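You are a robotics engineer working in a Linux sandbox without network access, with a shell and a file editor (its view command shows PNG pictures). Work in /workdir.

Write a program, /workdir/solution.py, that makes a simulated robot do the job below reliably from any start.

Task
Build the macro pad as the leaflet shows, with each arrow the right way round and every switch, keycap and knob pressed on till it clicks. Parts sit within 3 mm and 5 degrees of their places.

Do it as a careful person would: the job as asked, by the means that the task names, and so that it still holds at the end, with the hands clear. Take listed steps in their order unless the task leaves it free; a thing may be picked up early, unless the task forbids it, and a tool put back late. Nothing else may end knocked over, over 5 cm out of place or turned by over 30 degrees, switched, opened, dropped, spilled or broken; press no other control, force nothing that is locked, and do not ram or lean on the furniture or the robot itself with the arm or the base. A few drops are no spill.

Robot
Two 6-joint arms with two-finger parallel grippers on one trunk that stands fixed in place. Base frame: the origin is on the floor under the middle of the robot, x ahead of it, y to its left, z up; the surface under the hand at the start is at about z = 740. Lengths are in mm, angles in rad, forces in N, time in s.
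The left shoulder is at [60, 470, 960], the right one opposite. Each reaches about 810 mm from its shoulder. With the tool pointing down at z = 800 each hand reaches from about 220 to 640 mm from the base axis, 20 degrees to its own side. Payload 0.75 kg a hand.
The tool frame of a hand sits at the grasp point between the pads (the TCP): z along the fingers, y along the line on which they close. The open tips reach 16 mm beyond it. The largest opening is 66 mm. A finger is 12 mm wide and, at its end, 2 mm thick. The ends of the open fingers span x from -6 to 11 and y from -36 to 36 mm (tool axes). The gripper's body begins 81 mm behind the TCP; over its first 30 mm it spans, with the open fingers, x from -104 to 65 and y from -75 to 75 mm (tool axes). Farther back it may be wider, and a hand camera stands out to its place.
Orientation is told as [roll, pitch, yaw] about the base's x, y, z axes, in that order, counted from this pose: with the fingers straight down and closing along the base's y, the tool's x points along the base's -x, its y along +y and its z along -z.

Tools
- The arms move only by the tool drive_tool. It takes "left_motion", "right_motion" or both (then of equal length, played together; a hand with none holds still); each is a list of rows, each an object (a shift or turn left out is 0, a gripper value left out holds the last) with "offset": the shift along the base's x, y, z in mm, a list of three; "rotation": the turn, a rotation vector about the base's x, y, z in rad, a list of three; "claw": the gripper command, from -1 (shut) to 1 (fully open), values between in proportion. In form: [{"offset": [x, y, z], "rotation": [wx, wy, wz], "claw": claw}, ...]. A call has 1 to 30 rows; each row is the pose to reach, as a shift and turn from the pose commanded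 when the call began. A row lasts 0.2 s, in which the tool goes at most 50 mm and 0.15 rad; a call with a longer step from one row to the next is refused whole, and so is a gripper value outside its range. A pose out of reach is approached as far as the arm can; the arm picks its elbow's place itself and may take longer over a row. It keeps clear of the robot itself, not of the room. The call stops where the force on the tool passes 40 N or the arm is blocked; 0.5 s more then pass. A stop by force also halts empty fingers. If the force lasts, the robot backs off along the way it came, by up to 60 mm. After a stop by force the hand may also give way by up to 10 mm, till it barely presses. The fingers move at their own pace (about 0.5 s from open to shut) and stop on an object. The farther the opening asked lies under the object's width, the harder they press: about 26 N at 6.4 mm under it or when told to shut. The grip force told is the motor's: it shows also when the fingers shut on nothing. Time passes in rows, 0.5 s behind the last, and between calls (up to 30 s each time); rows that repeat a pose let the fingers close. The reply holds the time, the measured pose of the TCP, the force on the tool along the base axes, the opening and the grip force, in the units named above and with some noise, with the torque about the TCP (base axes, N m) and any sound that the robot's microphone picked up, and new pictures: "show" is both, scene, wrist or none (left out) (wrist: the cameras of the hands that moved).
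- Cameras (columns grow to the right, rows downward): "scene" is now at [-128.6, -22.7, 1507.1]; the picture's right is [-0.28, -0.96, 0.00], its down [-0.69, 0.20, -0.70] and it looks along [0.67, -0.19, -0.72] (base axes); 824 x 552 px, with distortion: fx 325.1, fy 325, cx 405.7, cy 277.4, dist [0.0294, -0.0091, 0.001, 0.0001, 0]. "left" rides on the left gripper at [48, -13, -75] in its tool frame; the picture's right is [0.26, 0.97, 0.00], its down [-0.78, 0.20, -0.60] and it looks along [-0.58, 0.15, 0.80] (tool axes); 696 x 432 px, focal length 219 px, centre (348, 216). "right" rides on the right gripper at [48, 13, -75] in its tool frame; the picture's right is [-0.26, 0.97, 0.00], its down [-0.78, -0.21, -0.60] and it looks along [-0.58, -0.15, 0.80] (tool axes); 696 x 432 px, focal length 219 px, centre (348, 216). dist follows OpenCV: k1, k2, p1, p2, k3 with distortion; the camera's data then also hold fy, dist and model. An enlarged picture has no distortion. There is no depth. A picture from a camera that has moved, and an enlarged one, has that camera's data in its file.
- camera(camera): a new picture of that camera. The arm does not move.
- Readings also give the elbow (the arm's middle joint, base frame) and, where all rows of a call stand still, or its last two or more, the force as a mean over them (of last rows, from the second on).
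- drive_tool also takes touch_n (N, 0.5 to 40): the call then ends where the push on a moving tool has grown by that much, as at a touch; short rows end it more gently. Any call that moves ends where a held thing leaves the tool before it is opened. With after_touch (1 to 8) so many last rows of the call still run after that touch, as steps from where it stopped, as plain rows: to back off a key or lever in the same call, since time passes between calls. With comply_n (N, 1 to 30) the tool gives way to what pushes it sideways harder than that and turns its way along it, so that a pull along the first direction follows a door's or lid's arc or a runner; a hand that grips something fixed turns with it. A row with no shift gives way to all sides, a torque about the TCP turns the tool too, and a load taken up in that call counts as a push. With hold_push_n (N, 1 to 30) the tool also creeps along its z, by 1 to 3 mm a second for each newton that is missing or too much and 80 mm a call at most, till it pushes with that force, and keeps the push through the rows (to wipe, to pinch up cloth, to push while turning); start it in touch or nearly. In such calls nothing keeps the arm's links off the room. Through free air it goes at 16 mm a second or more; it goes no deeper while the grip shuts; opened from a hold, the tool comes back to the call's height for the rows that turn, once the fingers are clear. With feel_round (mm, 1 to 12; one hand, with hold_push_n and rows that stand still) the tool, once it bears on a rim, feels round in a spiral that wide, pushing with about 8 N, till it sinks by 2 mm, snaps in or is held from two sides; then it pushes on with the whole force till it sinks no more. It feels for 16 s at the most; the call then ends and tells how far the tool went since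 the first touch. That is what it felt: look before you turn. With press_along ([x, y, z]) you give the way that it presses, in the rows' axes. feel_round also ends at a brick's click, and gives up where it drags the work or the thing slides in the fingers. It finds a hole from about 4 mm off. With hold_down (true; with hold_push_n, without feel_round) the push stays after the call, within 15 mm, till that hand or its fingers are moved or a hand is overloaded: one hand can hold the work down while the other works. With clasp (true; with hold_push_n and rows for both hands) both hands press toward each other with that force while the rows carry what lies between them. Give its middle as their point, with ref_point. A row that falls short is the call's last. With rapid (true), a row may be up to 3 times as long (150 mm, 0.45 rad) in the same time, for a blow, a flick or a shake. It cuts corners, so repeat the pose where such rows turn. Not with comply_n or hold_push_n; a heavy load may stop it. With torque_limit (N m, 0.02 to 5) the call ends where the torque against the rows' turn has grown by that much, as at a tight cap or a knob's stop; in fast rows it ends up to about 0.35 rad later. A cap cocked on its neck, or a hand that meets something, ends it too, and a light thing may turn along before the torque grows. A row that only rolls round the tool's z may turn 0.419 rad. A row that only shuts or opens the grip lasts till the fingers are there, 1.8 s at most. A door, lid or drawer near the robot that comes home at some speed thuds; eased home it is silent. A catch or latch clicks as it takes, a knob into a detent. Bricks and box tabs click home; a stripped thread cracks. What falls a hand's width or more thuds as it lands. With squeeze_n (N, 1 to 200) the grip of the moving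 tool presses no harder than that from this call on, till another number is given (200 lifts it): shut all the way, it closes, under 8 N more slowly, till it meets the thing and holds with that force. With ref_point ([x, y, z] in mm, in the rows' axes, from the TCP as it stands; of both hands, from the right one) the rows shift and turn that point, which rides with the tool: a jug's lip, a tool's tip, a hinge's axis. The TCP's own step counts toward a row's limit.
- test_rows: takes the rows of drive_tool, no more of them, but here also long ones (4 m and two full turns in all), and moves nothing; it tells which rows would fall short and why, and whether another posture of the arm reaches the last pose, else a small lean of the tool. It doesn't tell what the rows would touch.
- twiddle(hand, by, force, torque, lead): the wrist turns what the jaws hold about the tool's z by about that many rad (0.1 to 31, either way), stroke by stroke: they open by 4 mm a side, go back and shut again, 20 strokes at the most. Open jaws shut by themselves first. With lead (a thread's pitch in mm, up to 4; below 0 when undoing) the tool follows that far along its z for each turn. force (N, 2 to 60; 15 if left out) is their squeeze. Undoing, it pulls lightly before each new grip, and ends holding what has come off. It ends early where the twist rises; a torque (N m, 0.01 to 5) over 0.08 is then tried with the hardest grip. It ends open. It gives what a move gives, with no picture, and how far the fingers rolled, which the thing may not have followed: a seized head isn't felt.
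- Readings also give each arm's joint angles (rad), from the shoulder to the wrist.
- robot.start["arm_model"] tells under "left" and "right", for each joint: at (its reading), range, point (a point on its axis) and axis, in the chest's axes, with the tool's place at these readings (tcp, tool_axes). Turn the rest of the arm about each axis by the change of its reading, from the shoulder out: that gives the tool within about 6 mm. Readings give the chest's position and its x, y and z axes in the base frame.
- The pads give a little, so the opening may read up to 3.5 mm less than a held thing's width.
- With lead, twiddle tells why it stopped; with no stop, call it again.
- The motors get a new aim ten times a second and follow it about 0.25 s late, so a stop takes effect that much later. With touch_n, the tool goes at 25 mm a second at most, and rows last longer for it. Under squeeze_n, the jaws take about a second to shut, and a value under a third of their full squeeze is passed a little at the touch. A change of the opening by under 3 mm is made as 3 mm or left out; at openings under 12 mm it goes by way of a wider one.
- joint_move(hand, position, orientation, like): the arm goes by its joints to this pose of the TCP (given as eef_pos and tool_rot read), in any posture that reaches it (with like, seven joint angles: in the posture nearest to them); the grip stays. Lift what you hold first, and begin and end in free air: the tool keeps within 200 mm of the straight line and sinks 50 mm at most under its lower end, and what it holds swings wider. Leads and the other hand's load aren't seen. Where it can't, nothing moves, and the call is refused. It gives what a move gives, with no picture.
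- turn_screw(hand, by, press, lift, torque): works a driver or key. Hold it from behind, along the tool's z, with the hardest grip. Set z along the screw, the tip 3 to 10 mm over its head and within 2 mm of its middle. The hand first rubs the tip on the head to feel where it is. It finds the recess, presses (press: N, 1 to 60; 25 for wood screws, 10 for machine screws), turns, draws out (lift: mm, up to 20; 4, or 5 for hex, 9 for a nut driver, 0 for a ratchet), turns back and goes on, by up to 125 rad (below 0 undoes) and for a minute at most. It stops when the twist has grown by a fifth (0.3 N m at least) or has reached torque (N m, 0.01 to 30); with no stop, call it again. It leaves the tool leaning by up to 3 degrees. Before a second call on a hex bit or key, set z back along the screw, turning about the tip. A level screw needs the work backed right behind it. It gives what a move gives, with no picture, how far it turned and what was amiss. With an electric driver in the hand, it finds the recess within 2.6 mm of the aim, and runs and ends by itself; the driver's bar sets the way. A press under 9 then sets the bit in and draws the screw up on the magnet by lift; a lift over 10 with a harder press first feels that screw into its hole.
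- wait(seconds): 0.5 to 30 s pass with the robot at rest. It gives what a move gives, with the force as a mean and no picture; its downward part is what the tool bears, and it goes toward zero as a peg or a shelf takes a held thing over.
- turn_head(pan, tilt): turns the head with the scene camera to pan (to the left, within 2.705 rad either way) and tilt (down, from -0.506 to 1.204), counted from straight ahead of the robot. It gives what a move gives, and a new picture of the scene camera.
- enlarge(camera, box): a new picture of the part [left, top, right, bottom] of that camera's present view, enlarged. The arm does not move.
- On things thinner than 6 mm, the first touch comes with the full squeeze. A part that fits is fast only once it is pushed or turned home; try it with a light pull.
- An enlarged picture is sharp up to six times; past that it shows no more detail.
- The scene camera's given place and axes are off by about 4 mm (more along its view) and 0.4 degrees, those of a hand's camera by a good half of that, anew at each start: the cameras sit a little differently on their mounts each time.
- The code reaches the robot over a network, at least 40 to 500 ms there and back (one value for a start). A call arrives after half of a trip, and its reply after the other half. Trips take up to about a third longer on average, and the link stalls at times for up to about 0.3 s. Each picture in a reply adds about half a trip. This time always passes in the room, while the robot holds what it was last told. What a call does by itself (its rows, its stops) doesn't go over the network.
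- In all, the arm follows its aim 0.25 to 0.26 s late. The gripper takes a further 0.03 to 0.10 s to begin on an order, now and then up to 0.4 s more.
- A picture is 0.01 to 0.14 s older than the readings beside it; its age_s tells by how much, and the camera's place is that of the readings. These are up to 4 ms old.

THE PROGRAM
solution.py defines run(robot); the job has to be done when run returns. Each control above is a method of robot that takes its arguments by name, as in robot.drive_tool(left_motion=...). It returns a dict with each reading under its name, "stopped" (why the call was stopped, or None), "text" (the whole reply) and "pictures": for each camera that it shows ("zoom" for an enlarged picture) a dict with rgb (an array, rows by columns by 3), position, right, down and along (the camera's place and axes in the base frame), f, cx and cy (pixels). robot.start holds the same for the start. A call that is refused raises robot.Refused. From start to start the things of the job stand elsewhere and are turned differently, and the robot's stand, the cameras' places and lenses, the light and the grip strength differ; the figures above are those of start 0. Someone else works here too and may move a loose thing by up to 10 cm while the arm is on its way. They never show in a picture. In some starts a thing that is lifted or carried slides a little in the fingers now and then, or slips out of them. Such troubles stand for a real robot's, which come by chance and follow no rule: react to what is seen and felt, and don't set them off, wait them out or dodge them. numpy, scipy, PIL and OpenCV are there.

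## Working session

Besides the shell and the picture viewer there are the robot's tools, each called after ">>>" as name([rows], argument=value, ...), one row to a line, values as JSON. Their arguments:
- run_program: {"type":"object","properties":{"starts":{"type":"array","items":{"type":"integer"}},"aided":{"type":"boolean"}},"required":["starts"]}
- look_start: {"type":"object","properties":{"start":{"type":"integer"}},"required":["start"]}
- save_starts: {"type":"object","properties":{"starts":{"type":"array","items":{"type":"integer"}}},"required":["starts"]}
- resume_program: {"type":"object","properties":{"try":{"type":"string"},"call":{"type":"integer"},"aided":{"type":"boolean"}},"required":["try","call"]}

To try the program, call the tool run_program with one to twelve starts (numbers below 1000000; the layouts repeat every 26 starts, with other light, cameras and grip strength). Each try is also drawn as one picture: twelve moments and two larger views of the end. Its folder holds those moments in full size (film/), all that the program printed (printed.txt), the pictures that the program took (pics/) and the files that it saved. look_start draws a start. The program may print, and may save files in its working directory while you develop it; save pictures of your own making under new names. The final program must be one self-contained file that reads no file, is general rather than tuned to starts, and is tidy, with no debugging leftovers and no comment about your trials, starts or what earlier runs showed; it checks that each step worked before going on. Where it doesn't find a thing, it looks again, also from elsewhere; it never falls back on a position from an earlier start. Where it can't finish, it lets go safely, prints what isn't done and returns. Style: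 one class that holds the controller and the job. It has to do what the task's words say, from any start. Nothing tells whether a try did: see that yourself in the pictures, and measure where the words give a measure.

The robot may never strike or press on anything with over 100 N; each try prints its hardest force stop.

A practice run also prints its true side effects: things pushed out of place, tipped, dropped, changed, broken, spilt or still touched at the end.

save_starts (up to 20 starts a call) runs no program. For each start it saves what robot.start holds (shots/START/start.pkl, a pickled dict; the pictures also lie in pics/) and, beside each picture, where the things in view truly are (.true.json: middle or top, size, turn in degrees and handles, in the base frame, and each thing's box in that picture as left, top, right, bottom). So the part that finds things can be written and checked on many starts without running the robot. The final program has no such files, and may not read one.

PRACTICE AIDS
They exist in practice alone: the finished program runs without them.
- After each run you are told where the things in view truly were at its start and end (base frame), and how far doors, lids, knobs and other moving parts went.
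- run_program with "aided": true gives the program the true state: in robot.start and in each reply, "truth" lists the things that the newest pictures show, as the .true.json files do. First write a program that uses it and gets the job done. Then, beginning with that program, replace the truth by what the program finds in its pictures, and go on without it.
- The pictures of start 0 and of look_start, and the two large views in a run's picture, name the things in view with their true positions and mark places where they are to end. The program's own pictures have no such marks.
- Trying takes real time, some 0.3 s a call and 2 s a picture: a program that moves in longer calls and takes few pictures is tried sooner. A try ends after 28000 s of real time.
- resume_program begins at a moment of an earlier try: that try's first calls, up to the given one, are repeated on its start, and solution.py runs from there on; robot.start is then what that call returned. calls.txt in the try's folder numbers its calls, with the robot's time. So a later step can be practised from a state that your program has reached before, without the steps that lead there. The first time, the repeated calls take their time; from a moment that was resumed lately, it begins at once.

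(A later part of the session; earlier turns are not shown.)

```bash
cd /workdir && sed -n 1,520p solution.py
```

```text
"""Builds the macro pad of the leaflet: board, plate, six switches, six keycaps, two knobs.

The head finds the parts by their colours and edges; the hands' cameras measure them from close by. Each sighting also
teaches a Kalman filter how far the arms' readings are off. Small parts are tipped, felt into their seats and pressed
till a snap is heard. After any trouble the robot draws back, looks again and plans anew.

Lengths are in mm, angles in rad. A pose is a 4 x 4 matrix. A part's frame has its origin in the middle of its
underside, x to the leaflet's right, y to the leaflet's back and z up.
"""
import contextlib
import itertools
from collections import Counter

import cv2
import numpy as np
from scipy.ndimage import maximum_filter1d
from scipy.spatial import ConvexHull
from scipy.spatial.transform import Rotation

TABLE = 740.0
UP = np.array([0.0, 0.0, 1.0])
DOWNWARD = np.diag([-1.0, 1.0, -1.0, 1.0])


class Record:
    """Some named values."""

    def __init__(self, **values):
        vars(self).update(values)

    def but(self, **changes):
        return Record(**{**vars(self), **changes})


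# ---------------------------------------------------------------- poses

def pose(place=(0, 0, 0), turn=(0, 0, 0)):
    matrix = np.eye(4)
    matrix[:3, :3] = cv2.Rodrigues(np.asarray(turn, float))[0]
    matrix[:3, 3] = place
    return matrix


def flat(x, y, z, yaw=0.0):
    return pose((x, y, z), (0, 0, yaw))


def inverse(matrix):
    result = np.eye(4)
    result[:3, :3] = matrix[:3, :3].T
    result[:3, 3] = -matrix[:3, :3].T @ matrix[:3, 3]
    return result


def apply(matrix, points):
    return np.asarray(points, float) @ matrix[:3, :3].T + matrix[:3, 3]


def turn_of(matrix):
    return Rotation.from_matrix(matrix[:3, :3]).as_rotvec()


def yaw_of(matrix):
    return np.arctan2(matrix[..., 1, 0] - matrix[..., 0, 1], matrix[..., 0, 0] + matrix[..., 1, 1])


def tilt_of(matrix):
    return np.arccos(np.clip(matrix[2, 2], -1, 1))


def gap(start, end):
    """Shift and turn, along the base axes, that lead from one pose to another."""
    return np.r_[end[:3, 3] - start[:3, 3], turn_of(end[:3, :3] @ start[:3, :3].T)]


def moved(matrix, step):
    """The pose after a shift and a turn about its own origin, both along the base axes."""
    result = pose(turn=step[3:] if len(step) > 3 else (0, 0, 0)) @ matrix
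    result[:3, 3] = matrix[:3, 3] + step[:3]
    return result


def raised(matrix, height):
    return moved(matrix, height * UP)


def shifted(poses, offsets):
    """Many poses, each after a shift along the base axes."""
    result = np.array(poses)
    result[..., :3, 3] += offsets
    return result


def apply_each(poses, points):
    return np.asarray(points, float) @ np.swapaxes(poses[..., :3, :3], -1, -2) + poses[..., None, :3, 3]


def lever(offset):
    """Turns a small shift and turn of one point of a body into those of another point, this far away."""
    result = np.eye(6)
    result[:3, 3:] = np.cross(offset, np.eye(3))
    return result


def wrap(angle):
    return (angle + np.pi) % (2 * np.pi) - np.pi


def norm(vectors):
    return np.linalg.norm(vectors, axis=-1)


def unit(vectors):
    return vectors / norm(vectors)[..., None]


# ---------------------------------------------------------------- shapes of the parts and the fingers

# A tint is log(red / green), log(blue / green). A cue is the kind of contrast that shows an edge.
CAP_TINTS = {"red": (1.12, -0.13), "orange": (0.61, -0.82), "yellow": (0.19, -1.42),
             "green": (-0.67, -0.59), "blue": (-0.38, 0.54), "purple": (0.4, 0.63)}
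TINTS = {**CAP_TINTS, "gold": (0.24, -0.76), "case": (-0.19, 0.31), "board": (-0.6, -0.38), "grey": (0.04, -0.04),
         "wood": (0.15, -0.26)}
CUE_WEIGHTS = {"white": (0, 0.3, 0.7), "dark": (-0.4, -0.4, -0.2), "light": (0.3, 0.3, 0.4), "stem": (1.4, -0.7, -0.7),
               "navy": (-1, 0, 1), "board": (-1, 1, 0), "stripe": (0.7, 0, 0.3), "gold": (0.5, 0.5, -1)}
CUES = ["any", *CUE_WEIGHTS, *CAP_TINTS]

# The leaflet: each cap's mark or the direction of its arrow, in the order of the keys' spots.
CAP_MARKS = {"red": "dot", "orange": np.pi / 2, "yellow": "square", "green": np.pi, "blue": -np.pi / 2, "purple": 0.0}
KEY_SPOTS = [(x, y) for y in (13.5, -13.5) for x in (-46.0, -21.0, 4.0)]
KNOB_SPOTS = {"gold": (40.0, 13.5), "silver": (40.0, -13.5)}
CASE_FLOOR, CASE_RIM, BOARD_TOP, CAP_SEAT, KNOB_SEAT = 11.9, 20.6, 13.9, 23.3, 21.1
FINGERTIP = 16.0


def rectangle(width, depth, z, x=0.0, y=0.0):
    return np.array([[x + sx * width / 2, y + sy * depth / 2, z] for sx, sy in ((-1, -1), (1, -1), (1, 1), (-1, 1))])


def block(width, depth, bottom, top, x=0.0, y=0.0):
    return np.r_[rectangle(width, depth, bottom, x, y), rectangle(width, depth, top, x, y)]


def circle(radius, z, x=0.0, y=0.0, count=32):
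    angles = np.arange(count) * 2 * np.pi / count
    return np.c_[x + radius * np.cos(angles), y + radius * np.sin(angles), np.full(count, z)]


def rounded(width, radius, z):
    angles = np.arange(4)[:, None] * np.pi / 2 + np.linspace(0, np.pi / 2, 4)
    middles = (width / 2 - radius) * np.array([[1, 1], [-1, 1], [-1, -1], [1, -1]])
    rim = middles[:, None] + radius * np.stack([np.cos(angles), np.sin(angles)], -1)
    return np.c_[rim.reshape(-1, 2), np.full(16, z)]


def planes_of(corners, margin=-0.12):
    planes = np.unique(ConvexHull(corners).equations.round(4), axis=0)
    return planes - [0, 0, 0, margin]


def placed(solids, frame):
    back = inverse(frame)
    return [planes @ back for planes in solids]


def make_shape(solids=(), outlines=(), loops=(), strokes=()):
    """Solids screen what is behind them; outlines of convex bodies, closed loops and open strokes are the edges."""
    corners, lines, hulls = [], [], []
    for kind, items in (("outline", outlines), ("loop", loops), ("stroke", strokes)):
        for points, cue in items:
            members = np.arange(len(points)) + len(corners)
            corners.extend(points)
            if kind == "outline":
                hulls.append((members, CUES.index(cue)))
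            else:
                pairs = list(zip(members, np.roll(members, -1)))
                lines.extend((a, b, CUES.index(cue)) for a, b in (pairs if kind == "loop" else pairs[:-1]))
    return Record(corners=np.array(corners, float), lines=np.array(lines, int).reshape(-1, 3), outlines=hulls,
                  solids=[planes_of(points) for points in solids])


def combined(members):
    """One shape from several, each given with its pose."""
    whole = Record(corners=np.zeros((0, 3)), lines=np.zeros((0, 3), int), outlines=[], solids=[])
    for shape, frame in members:
        first = len(whole.corners)
        whole.corners = np.r_[whole.corners, apply(frame, shape.corners)]
        whole.lines = np.r_[whole.lines, shape.lines + [first, first, 0]]
        whole.outlines += [(ring + first, cue) for ring, cue in shape.outlines]
        whole.solids += placed(shape.solids, frame)
    return whole


def plate_shape():
    body = block(124, 56, 0, 5)
    holes = [rectangle(14.5, 14.5, 5, *spot) for spot in KEY_SPOTS]
    holes += [rectangle(14, 14, 5, *spot) for spot in KNOB_SPOTS.values()]
    return make_shape([body], [], [(body[4:], "white")] + [(hole[::-1], "white") for hole in holes])


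def board_shape():
    body = block(124, 56, 0, 2)
    cans = [block(12, 12, 2, 7, *spot) for spot in KNOB_SPOTS.values()]
    shafts = [np.r_[circle(3, 2, *spot, 12), circle(3, 18.6, *spot, 12)] for spot in KNOB_SPOTS.values()]
    return make_shape([body] + cans + shafts, [(body, "board")] + [(shaft, "any") for shaft in shafts],
                      [(rectangle(14, 14, 2, *spot), "stripe") for spot in KEY_SPOTS]
                      + [(can[4:], "any") for can in cans] + [(shaft[12:], "any") for shaft in shafts])


def case_shape():
    long, wide, x, y, bevel, notch = 69.3, 35.3, 62.3, 28.3, 2.0, 15.0
    floor, rim, low = CASE_FLOOR, CASE_RIM, CASE_RIM - bevel
    bar = block(59.4, 4.5, 0, floor, 0, -wide - 2.25)
    solids = [block(2 * long, 2 * wide, 0, floor), bar]
    lines = []
    strokes = [([[notch, wide, floor], [-notch, wide, floor]], "navy"),
               ([[-notch, -wide, floor], [notch, -wide, floor]], "navy")]
    for sx in (1, -1):
        end = ((long, floor), (long, rim), (x + bevel, rim), (x, low), (x, floor))
        side = ((wide, floor), (wide, rim), (y + bevel, rim), (y, low), (y, floor))
        solids.append(np.array([[sx * a, b, z] for b in (-wide, wide) for a, z in end]))
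        lines += [[[sx * a, -b, z], [sx * a, b, z]] for (a, z), (b, _) in zip(end[1:], side[1:])]
        strokes.append((sx * np.array([[long, -wide, 0], [long, wide, 0], [-long, wide, 0]]), "dark"))
        for sy in (1, -1):
            solids.append(np.array([[sx * a, sy * b, z] for a in (notch, long) for b, z in side]))
            lines += [[[sx * notch, sy * b, z] for b, z in side], [[sx * long, sy * wide, z] for z in (0, rim)]]
            lines += [[[sx * notch, sy * b, z], [sx * a, sy * b, z]]
                      for a, b, z in ((long, wide, rim), (x, y, low), (x, y, floor))]
    return make_shape(solids, [(bar, "gold")], [], strokes + [(line, "any") for line in lines])


def switch_shape():
    foot = np.r_[rounded(13.8, 0.5, 0.15), rounded(13.8, 0.5, 5)]
    flange = block(15.4, 15.4, 5.1, 6.4)
    housing = np.r_[rounded(13.2, 1, 6.4), rounded(13.4, 1, 10.2), rounded(12.6, 0.7, 11.05), rounded(11.5, 0.05, 11.4)]
    stem = [block(3.9, 1.1, 11.4, 15), block(1.1, 3.9, 11.4, 15)]
    return make_shape([foot, flange, housing] + stem,
                      [(foot, "dark"), (flange, "dark"), (housing, "any")] + [(bar, "stem") for bar in stem])


def cap_shape(colour):
    top, mark = 11.4, CAP_MARKS[colour]
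    body = np.r_[rounded(18.2, 2.6, 0), rounded(18, 2.6, 2.4), rounded(15.8, 2.4, top - 0.6), rounded(14, 1.5, top)]
    if mark == "dot":
        loop = (circle(3.4, top), "white")
    elif mark == "square":
        loop = (rectangle(6.1, 6.1, top), "dark")
    else:
        base = 0.6 * abs(np.sin(mark)) - 4.05
        loop = (apply(flat(0, 0, top, mark), [[3.95, 0, 0], [base, 4.35, 0], [base, -4.35, 0]]), "white")
    return make_shape([body], [(body, colour)], [loop, (rectangle(14.2, 14.2, 0), "any")])


def knob_shape():
    body = np.r_[circle(9.5, 0), circle(9.5, 14.9), circle(9.3, 15.4), circle(8.8, 15.6)]
    return make_shape([body], [(body, "any")], [(body[-32:], "any"), (circle(3.3, 0), "any")])


def finger_points(points, side, opening):
    """Points of a finger, given as x, depth behind its tip's gripping edge and z, in the tool frame."""
    return np.asarray(points, float) * [1, side, 1] + [0, side * opening / 2, 0]


def fingertips_shape(opening):
    rim = [[-8.4, 2.0, -4], [-1.4, 0, 16], [8.5, 0, 16], [8.5, 1.4, 16], [12.7, 10.1, -4]]
    return make_shape(strokes=[(finger_points(rim, side, opening), "any") for side in (1, -1)])


def finger_solids(opening, margin):
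    wedge = [[x, depth, z] for z, xs, depths in ((16, (-1.4, 8.5), (0, 1.4)), (-39, (-20.6, 20), (5.5, 24)))
             for x in xs for depth in depths]
    root = [[x, depth, z] for x, z in ((-24, -39), (20, -39), (27, -45), (28, -54), (20, -90), (-18, -90))
            for depth in (6.2, 27)]
    return [planes_of(finger_points(part, side, opening), margin) for side in (1, -1) for part in (wedge, root)]


# ---------------------------------------------------------------- pictures and edge fitting

def view_of(picture):
    frame = np.eye(4)
    frame[:3, :3] = Rotation.from_matrix(np.c_[picture["right"], picture["down"], picture["along"]]).as_matrix()
    frame[:3, 3] = picture["position"]
    return Record(rgb=np.asarray(picture["rgb"]), frame=frame, f=float(picture["f"]),
                  middle=np.array([picture["cx"], picture["cy"]]) - 0.5, cues={}, screens=[], known=[])


def project(view, points):
    local = (np.asarray(points, float) - view.frame[:3, 3]) @ view.frame[:3, :3]
    return view.f * local[..., :2] / np.maximum(local[..., 2:], 1.0) + view.middle


def rays(view, pixels):
    pixels = np.asarray(pixels, float)
    return np.concatenate([(pixels - view.middle) / view.f, np.ones_like(pixels[..., :1])], -1) @ view.frame[:3, :3].T


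def cropped(view, points, margin):
    """The part of a view round some points, with a margin in pixels."""
    pixels, size = project(view, points), np.array(view.rgb.shape[1::-1])
    left, top = np.clip(pixels.min(0) - margin, 0, size - 16).astype(int)
    right, bottom = np.clip(pixels.max(0) + margin, (left + 16, top + 16), size).astype(int)
    return view.but(rgb=view.rgb[top:bottom, left:right], middle=view.middle - (left, top), cues={})


def stitched(views):
    """One view from several enlarged pictures of a camera that stood still."""
    f = min(view.f for view in views)
    spans = [(np.array([(0, 0), view.rgb.shape[1::-1]]) - view.middle) * f / view.f for view in views]
    middle = -np.min(spans, (0, 1))
    width, height = (np.max(spans, (0, 1)) + middle).astype(int)
    rgb = np.zeros((height, width, 3), np.uint8)
    for view in views:
        warp = np.c_[f / view.f * np.eye(2), middle - f / view.f * view.middle]
        cv2.warpAffine(view.rgb, warp, (width, height), rgb, borderMode=cv2.BORDER_TRANSPARENT)
    return Record(rgb=rgb, frame=views[0].frame, f=f, middle=middle, cues={}, screens=[], known=[])


def on_level(view, pixels, height):
    ray = rays(view, pixels)
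    return view.frame[:3, 3] + ray * ((height - view.frame[2, 3]) / np.minimum(ray[..., 2:], -1e-3))


def inside(view, pixels, margin=0):
    rows, columns = view.rgb.shape[:2]
    return np.all((pixels >= margin) & (pixels <= [columns - 1 - margin, rows - 1 - margin]), axis=-1)


def hidden(points, eye, solids):
    """Which points are screened from the eye by one of the convex solids (given by their planes)."""
    result = np.zeros(len(points), bool)
    for planes in solids:
        start = points @ planes[:, :3].T + planes[:, 3]
        slope = (planes[:, :3] @ eye + planes[:, 3]) - start
        cross = -start / np.where(np.abs(slope) < 1e-9, 1e-9, slope)
        enter = np.where(slope < 0, cross, 0).max(1)
        leave = np.where(slope >= 0, cross, 1).min(1)
        result |= np.maximum(enter, 0) < leave
    return result


def beside_screens(view, points, normals, offsets):
    """Which edges, at so many pixels along the normals from some points, touch something that stands in front."""
    eye = view.frame[:3, 3]
    per_pixel = normals @ view.frame[:3, :2].T * ((points - eye) @ view.frame[:3, 2:3]) / view.f
    return np.any([hidden(points + (offsets + side) * per_pixel, eye, view.screens) for side in (-2.5, 2.5)], 0)


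def unexplained(view):
    """Which pixels lie off the edges of the things that are known to be in a view."""
    if "unexplained" not in view.cues:
        mask = np.ones(view.rgb.shape[:2], np.float32)
        for point in view.known:
            radius = round(0.6 * view.f / norm(point - view.frame[:3, 3]))
            cv2.circle(mask, np.rint(project(view, point)).astype(int).tolist(), radius, 0, -1)
        view.cues["unexplained"] = mask
    return view.cues["unexplained"]


def values_at(image, pixels):
    pixels = np.clip(np.rint(pixels), 0, np.subtract(image.shape[1::-1], 1)).astype(int)
    return image[pixels[..., 1], pixels[..., 0]]


def edge_points(view, shape, frame, spacing):
    """Visible points on a shape's edges, about `spacing` pixels apart; an edge's cue is higher on its left."""
    world = apply(frame, shape.corners)
    pixels = project(view, world)
    chains = [(shape.lines[:, :2], shape.lines[:, 2])] if len(shape.lines) else []
    for members, cue in shape.outlines:
        ring = members[cv2.convexHull(pixels[members].astype(np.float32), clockwise=True, returnPoints=False)[:, 0]]
        chains.append((np.c_[ring, np.roll(ring, -1)], np.full(len(ring), cue)))
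    ends, cues = (np.concatenate(column) for column in zip(*chains))
    along = pixels[ends[:, 1]] - pixels[ends[:, 0]]
    length = np.minimum(norm(along), 2000)
    total = np.cumsum(length)
    marks = np.arange(spacing / 2, total[-1], spacing)
    which = np.searchsorted(total, marks)
    share = 1 - (total[which] - marks) / length[which]
    ends, cues, along = ends[which], cues[which], along[which]
    local = shape.corners[ends[:, 0]] * (1 - share[:, None]) + shape.corners[ends[:, 1]] * share[:, None]
    world = apply(frame, local)
    eye = view.frame[:3, 3]
    keep = inside(view, project(view, world), 3) & ((world - eye) @ view.frame[:3, 2] > 20)
    keep[keep] = ~hidden(local[keep], apply(inverse(frame), eye), shape.solids)
    normal = np.c_[along[:, 1], -along[:, 0]] / norm(along)[:, None]
    keep[keep] = ~beside_screens(view, world[keep], normal[keep], 0.0)
    return Record(local=local[keep], normal=normal[keep], cues=cues[keep], ends=ends[keep], share=share[keep])


def cue_image(view, cue, blur):
    """The picture as one cue sees it, in logarithmic units so that the light's strength drops out."""
    name = CUES[cue]
    if (name, blur) not in view.cues:
        smooth = cv2.GaussianBlur(view.rgb.astype(np.float32), (0, 0), blur)
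        view.cues[name, blur] = cue_value(name, np.log(smooth + 14))
    return view.cues[name, blur]


def cue_value(name, logs):
    if name == "any":
        return logs
    if name in CAP_TINTS:
        tint = np.stack([logs[..., 0] - logs[..., 1], logs[..., 2] - logs[..., 1]], -1)
        return -np.minimum(norm(tint - np.float32(CAP_TINTS[name])), 0.9)
    return logs @ np.float32(CUE_WEIGHTS[name])


def responses(view, pixels, normal, cues, offsets, blur):
    """Edge strength at the given offsets along each point's normal."""
    result = np.zeros((len(pixels), len(offsets)), np.float32)
    tangent = np.c_[-normal[:, 1], normal[:, 0]]
    half = max(1.0, blur)
    for cue in np.unique(cues):
        group = cues == cue
        image = cue_image(view, cue, blur)

        def profile(shift):
            line = pixels[group, None] + (offsets + shift)[None, :, None] * normal[group, None]
            spots = [(line + side * tangent[group, None]).astype(np.float32) for side in (-1.5 * half, 0, 1.5 * half)]
            return sum(cv2.remap(image, spot, None, cv2.INTER_LINEAR, borderMode=cv2.BORDER_REPLICATE)
                       for spot in spots) / 3

        if CUES[cue] == "stripe":
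            wide = 1.5 * half + 1
            result[group] = profile(0) - np.maximum(profile(wide), profile(-wide))
        elif CUES[cue] == "any":
            result[group] = 0.6 * norm(profile(half) - profile(-half))
        else:
            result[group] = profile(half) - profile(-half)
    return result


def find_edges(view, shape, frame, reach, spacing):
    """For each visible edge point, the four best edges of the picture within `reach` pixels along its normal."""
    points = edge_points(view, shape, frame, spacing)
    points.pixels = project(view, apply(frame, points.local))
    blur = 0.8 if reach < 7 else 1.5
    step = blur / 1.6
    offsets = step * np.arange(-int(reach / step) - 1, int(reach / step) + 2)
    strength = responses(view, points.pixels, points.normal, points.cues, offsets, blur)
    before, here, after = strength[:, :-2], strength[:, 1:-1], strength[:, 2:]
    peaks = np.where((here >= before) & (here > after) & (here > 0.02), here, 0)
    fine = offsets[1:-1] + step * 0.5 * (after - before) / np.maximum(2 * here - before - after, 1e-6)
    best = np.argsort(-peaks, axis=1)[:, :4]
    peaks, fine = np.take_along_axis(peaks, best, 1), np.take_along_axis(fine, best, 1)
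    peaks *= values_at(unexplained(view), points.pixels[:, None] + fine[..., None] * points.normal[:, None])
    which = np.nonzero(peaks)[0]
    world = apply(frame, points.local[which])
    peaks[peaks > 0] *= ~beside_screens(view, world, points.normal[which], fine[peaks > 0, None])
    points.offsets = np.where(peaks > 0, fine, 99.0)
    points.merit = peaks / (peaks + 0.08) * np.sqrt(peaks / peaks.max(1, initial=1e-6, keepdims=True))
    return points


def match(view, points, frame, width):
    """Distance of each point to the edge that suits it best, and a weight that fades with that distance."""
    shift = np.sum((project(view, apply(frame, points.local)) - points.pixels) * points.normal, 1)
    misses = points.offsets - shift[:, None]
    weights = points.merit / (1 + (misses / width) ** 2) ** 2
    best = np.argmax(weights, 1)[:, None]
    return np.take_along_axis(misses, best, 1)[:, 0], np.take_along_axis(weights, best, 1)[:, 0]


def pixel_slopes(view, points, frame):
    """How each point moves along its normal with a shift and a turn of the frame."""
    world = apply(frame, points.local)
    local = (world - view.frame[:3, 3]) @ view.frame[:3, :3]
    depth = local[:, 2:]
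    slope = np.c_[points.normal, -np.sum(points.normal * local[:, :2] / depth, 1)] * view.f / depth
    slope = slope @ view.frame[:3, :3].T
    return np.c_[slope, np.cross(world - frame[:3, 3], slope)]


def fit(views, shape, start, spread, reaches=(12, 6, 3), prior=None):
    """Refines a pose on the edges in some views. `spread` is the prior's covariance, or its six deviations."""
    spread = np.asarray(spread, float)
    stiffness = np.linalg.inv(spread) if spread.ndim == 2 else np.diag(spread ** -2.0)
    prior = start if prior is None else prior
    frame, system = start, stiffness
    for reach in reaches:
        found = [find_edges(view, shape, frame, reach, 4.0) for view in views]
        for width in np.geomspace(reach / 2, max(reach / 5, 0.9), 5):
            system, pull = stiffness.copy(), stiffness @ gap(frame, prior)
            for view, points in zip(views, found):
                miss, weight = match(view, points, frame, width)
                slopes = pixel_slopes(view, points, frame)
                weighted = slopes.T * (weight / (4 + 2 * width ** 2))
                system += weighted @ slopes
                pull += weighted @ miss
            frame = moved(frame, np.linalg.solve(system, pull))
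    weights = np.concatenate([match(view, points, frame, 2.0)[1] for view, points in zip(views, found)])
    fresh = np.concatenate([values_at(unexplained(view), points.pixels) > 0 for view, points in zip(views, found)])
    weights, cues = weights[fresh], np.concatenate([points.cues for points in found])[fresh]
    lacking = any(np.sum(cues == cue) > 12 and weights[cues == cue].mean() < 0.15 for cue in set(cues))
    return Record(frame=frame, score=float(weights.mean()) if len(weights) > 12 else 0.0, count=len(weights),
                  lacking=lacking, firmness=system - stiffness, pull=stiffness @ gap(prior, frame))


def search(view, shape, starts, reach, coarse=3, keep=3):
    """Slides the edges of each starting pose over the picture; gives the best few poses, shifted sideways."""
    small = shrunk(view, coarse)
    span = int(reach / coarse) + 1
    size = 2 * span + 1
    results = []
    for start in starts:
        points = edge_points(small, shape, start, 3.0)
        if len(points.cues) < 12:
            continue
        pixels = np.rint(project(small, apply(start, points.local))).astype(int)
        sectors = np.rint(np.arctan2(points.normal[:, 1], points.normal[:, 0]) * 8 / np.pi).astype(int) % 16
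        votes = np.zeros((size, size), np.float32)
        for (column, row), cue, sector in zip(pixels, points.cues, sectors):
            votes += edge_map(small, cue, sector, span)[row:row + size, column:column + size]
        _, top, _, spot = cv2.minMaxLoc(votes)
        depth = (start[:3, 3] - view.frame[:3, 3]) @ view.frame[:3, 2]
        shift = view.frame[:3, :2] @ (np.array(spot) - span) * depth / small.f
        results.append((top / (len(pixels) + 10), moved(start, shift)))
    return [frame for _, frame in sorted(results, key=lambda result: -result[0])[:keep]]
```

>>> run_program(starts=[160,171], aided=true)

```text
start 160: the program ran to its end; ended at 868 s after 426 calls; force stops 0; side effects: none; picture: runs/043_start160/film.png
truly, at the start (base frame, mm): macro pad case middle [519.0, 32.0, 750.0], turned -119.0 degrees; keypad circuit board middle [321.0, 157.0, 760.0], turned 77.0 degrees; switch plate middle [302.0, -92.0, 756.0], turned -101.0 degrees; key switch middle [436.0, 216.0, 748.0], turned -108.0 degrees; red keycap middle [499.0, -164.0, 746.0], turned -112.0 degrees; key switch middle [420.0, 13.0, 748.0], turned -86.0 degrees; orange keycap middle [404.0, -45.0, 746.0], turned 170.0 degrees; key switch middle [420.0, 123.0, 748.0], turned -113.0 degrees; yellow keycap middle [406.0, -171.0, 746.0], turned 9.0 degrees; key switch middle [464.0, 151.0, 748.0], turned -70.0 degrees; green keycap middle [497.0, -102.0, 746.0], turned -89.0 degrees; key switch middle [562.0, 199.0, 748.0], turned -68.0 degrees; blue keycap middle [470.0, -239.0, 746.0], turned -110.0 degrees; key switch middle [424.0, 89.0, 748.0], turned -84.0 degrees; purple keycap middle [377.0, -108.0, 746.0], turned 75.0 degrees; gold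 knob middle [562.0, 152.0, 748.0], turned -19.0 degrees
truly, at the end (base frame, mm): macro pad case middle [379.0, -25.0, 750.0], turned -36.0 degrees; keypad circuit board middle [381.0, -24.0, 761.0], turned -35.0 degrees; switch plate middle [381.0, -24.0, 756.0], turned -36.0 degrees; key switch middle [335.0, -8.0, 762.0], turned -33.0 degrees; red keycap middle [351.0, 14.0, 769.0], turned -126.0 degrees; key switch middle [356.0, -22.0, 762.0], turned -35.0 degrees; orange keycap middle [371.0, 0.0, 769.0], turned -35.0 degrees; key switch middle [376.0, -37.0, 762.0], turned -125.0 degrees; yellow keycap middle [392.0, -15.0, 769.0], turned 54.0 degrees; key switch middle [351.0, 14.0, 762.0], turned -34.0 degrees; green keycap middle [335.0, -8.0, 769.0], turned -34.0 degrees; key switch middle [371.0, 0.0, 762.0], turned -35.0 degrees; blue keycap middle [356.0, -22.0, 769.0], turned -36.0 degrees; key switch middle [392.0, -15.0, 762.0], turned -126.0 degrees; purple keycap middle [376.0, -37.0, 769.0], turned -35.0 degrees; gold knob middle [421.0, -36.0, 769.0], turned -72.0 degrees
Trouble: the board is not where it was
The macro pad is built.

start 171: the program ran to its end; ended at 830 s after 410 calls; force stops 0; side effects: none; picture: runs/043_start171/film.png
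truly, at the start (base frame, mm): macro pad case middle [443.0, 32.0, 750.0], turned 89.0 degrees; keypad circuit board middle [294.0, 167.0, 757.0], turned 95.0 degrees; switch plate middle [312.0, -114.0, 756.0], turned -103.0 degrees; key switch middle [400.0, 200.0, 748.0], turned -81.0 degrees; red keycap middle [471.0, -191.0, 746.0], turned 2.0 degrees; key switch middle [409.0, 147.0, 748.0], turned -56.0 degrees; orange keycap middle [370.0, 26.0, 746.0], turned 71.0 degrees; key switch middle [444.0, 205.0, 748.0], turned -100.0 degrees; yellow keycap middle [490.0, -95.0, 746.0], turned -156.0 degrees; key switch middle [541.0, 87.0, 748.0], turned -87.0 degrees; green keycap middle [408.0, -74.0, 746.0], turned 170.0 degrees; key switch middle [545.0, 181.0, 748.0], turned -101.0 degrees; blue keycap middle [573.0, -177.0, 746.0], turned -119.0 degrees; key switch middle [546.0, 144.0, 748.0], turned -76.0 degrees; purple keycap middle [384.0, -189.0, 746.0], turned 174.0 degrees; gold knob middle [586.0, 198.0, 748.0], turned 64.0 degrees
truly, at the end (base frame, mm): macro pad case middle [376.0, 13.0, 750.0], turned 59.0 degrees; keypad circuit board middle [373.0, 14.0, 761.0], turned 59.0 degrees; switch plate middle [373.0, 14.0, 756.0], turned 59.0 degrees; key switch middle [361.0, -32.0, 762.0], turned -29.0 degrees; red keycap middle [338.0, -19.0, 769.0], turned 59.0 degrees; key switch middle [338.0, -19.0, 762.0], turned -27.0 degrees; orange keycap middle [351.0, 3.0, 769.0], turned 60.0 degrees; key switch middle [387.0, 11.0, 762.0], turned -31.0 degrees; yellow keycap middle [364.0, 24.0, 769.0], turned -120.0 degrees; key switch middle [364.0, 24.0, 762.0], turned 148.0 degrees; green keycap middle [361.0, -32.0, 769.0], turned 59.0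 degrees; key switch middle [374.0, -11.0, 762.0], turned -120.0 degrees; blue keycap middle [374.0, -11.0, 769.0], turned 60.0 degrees; key switch middle [351.0, 3.0, 762.0], turned -120.0 degrees; purple keycap middle [387.0, 11.0, 769.0], turned 59.0 degrees; gold knob middle [382.0, 55.0, 769.0], turned 101.0 degrees
The macro pad is built.
```

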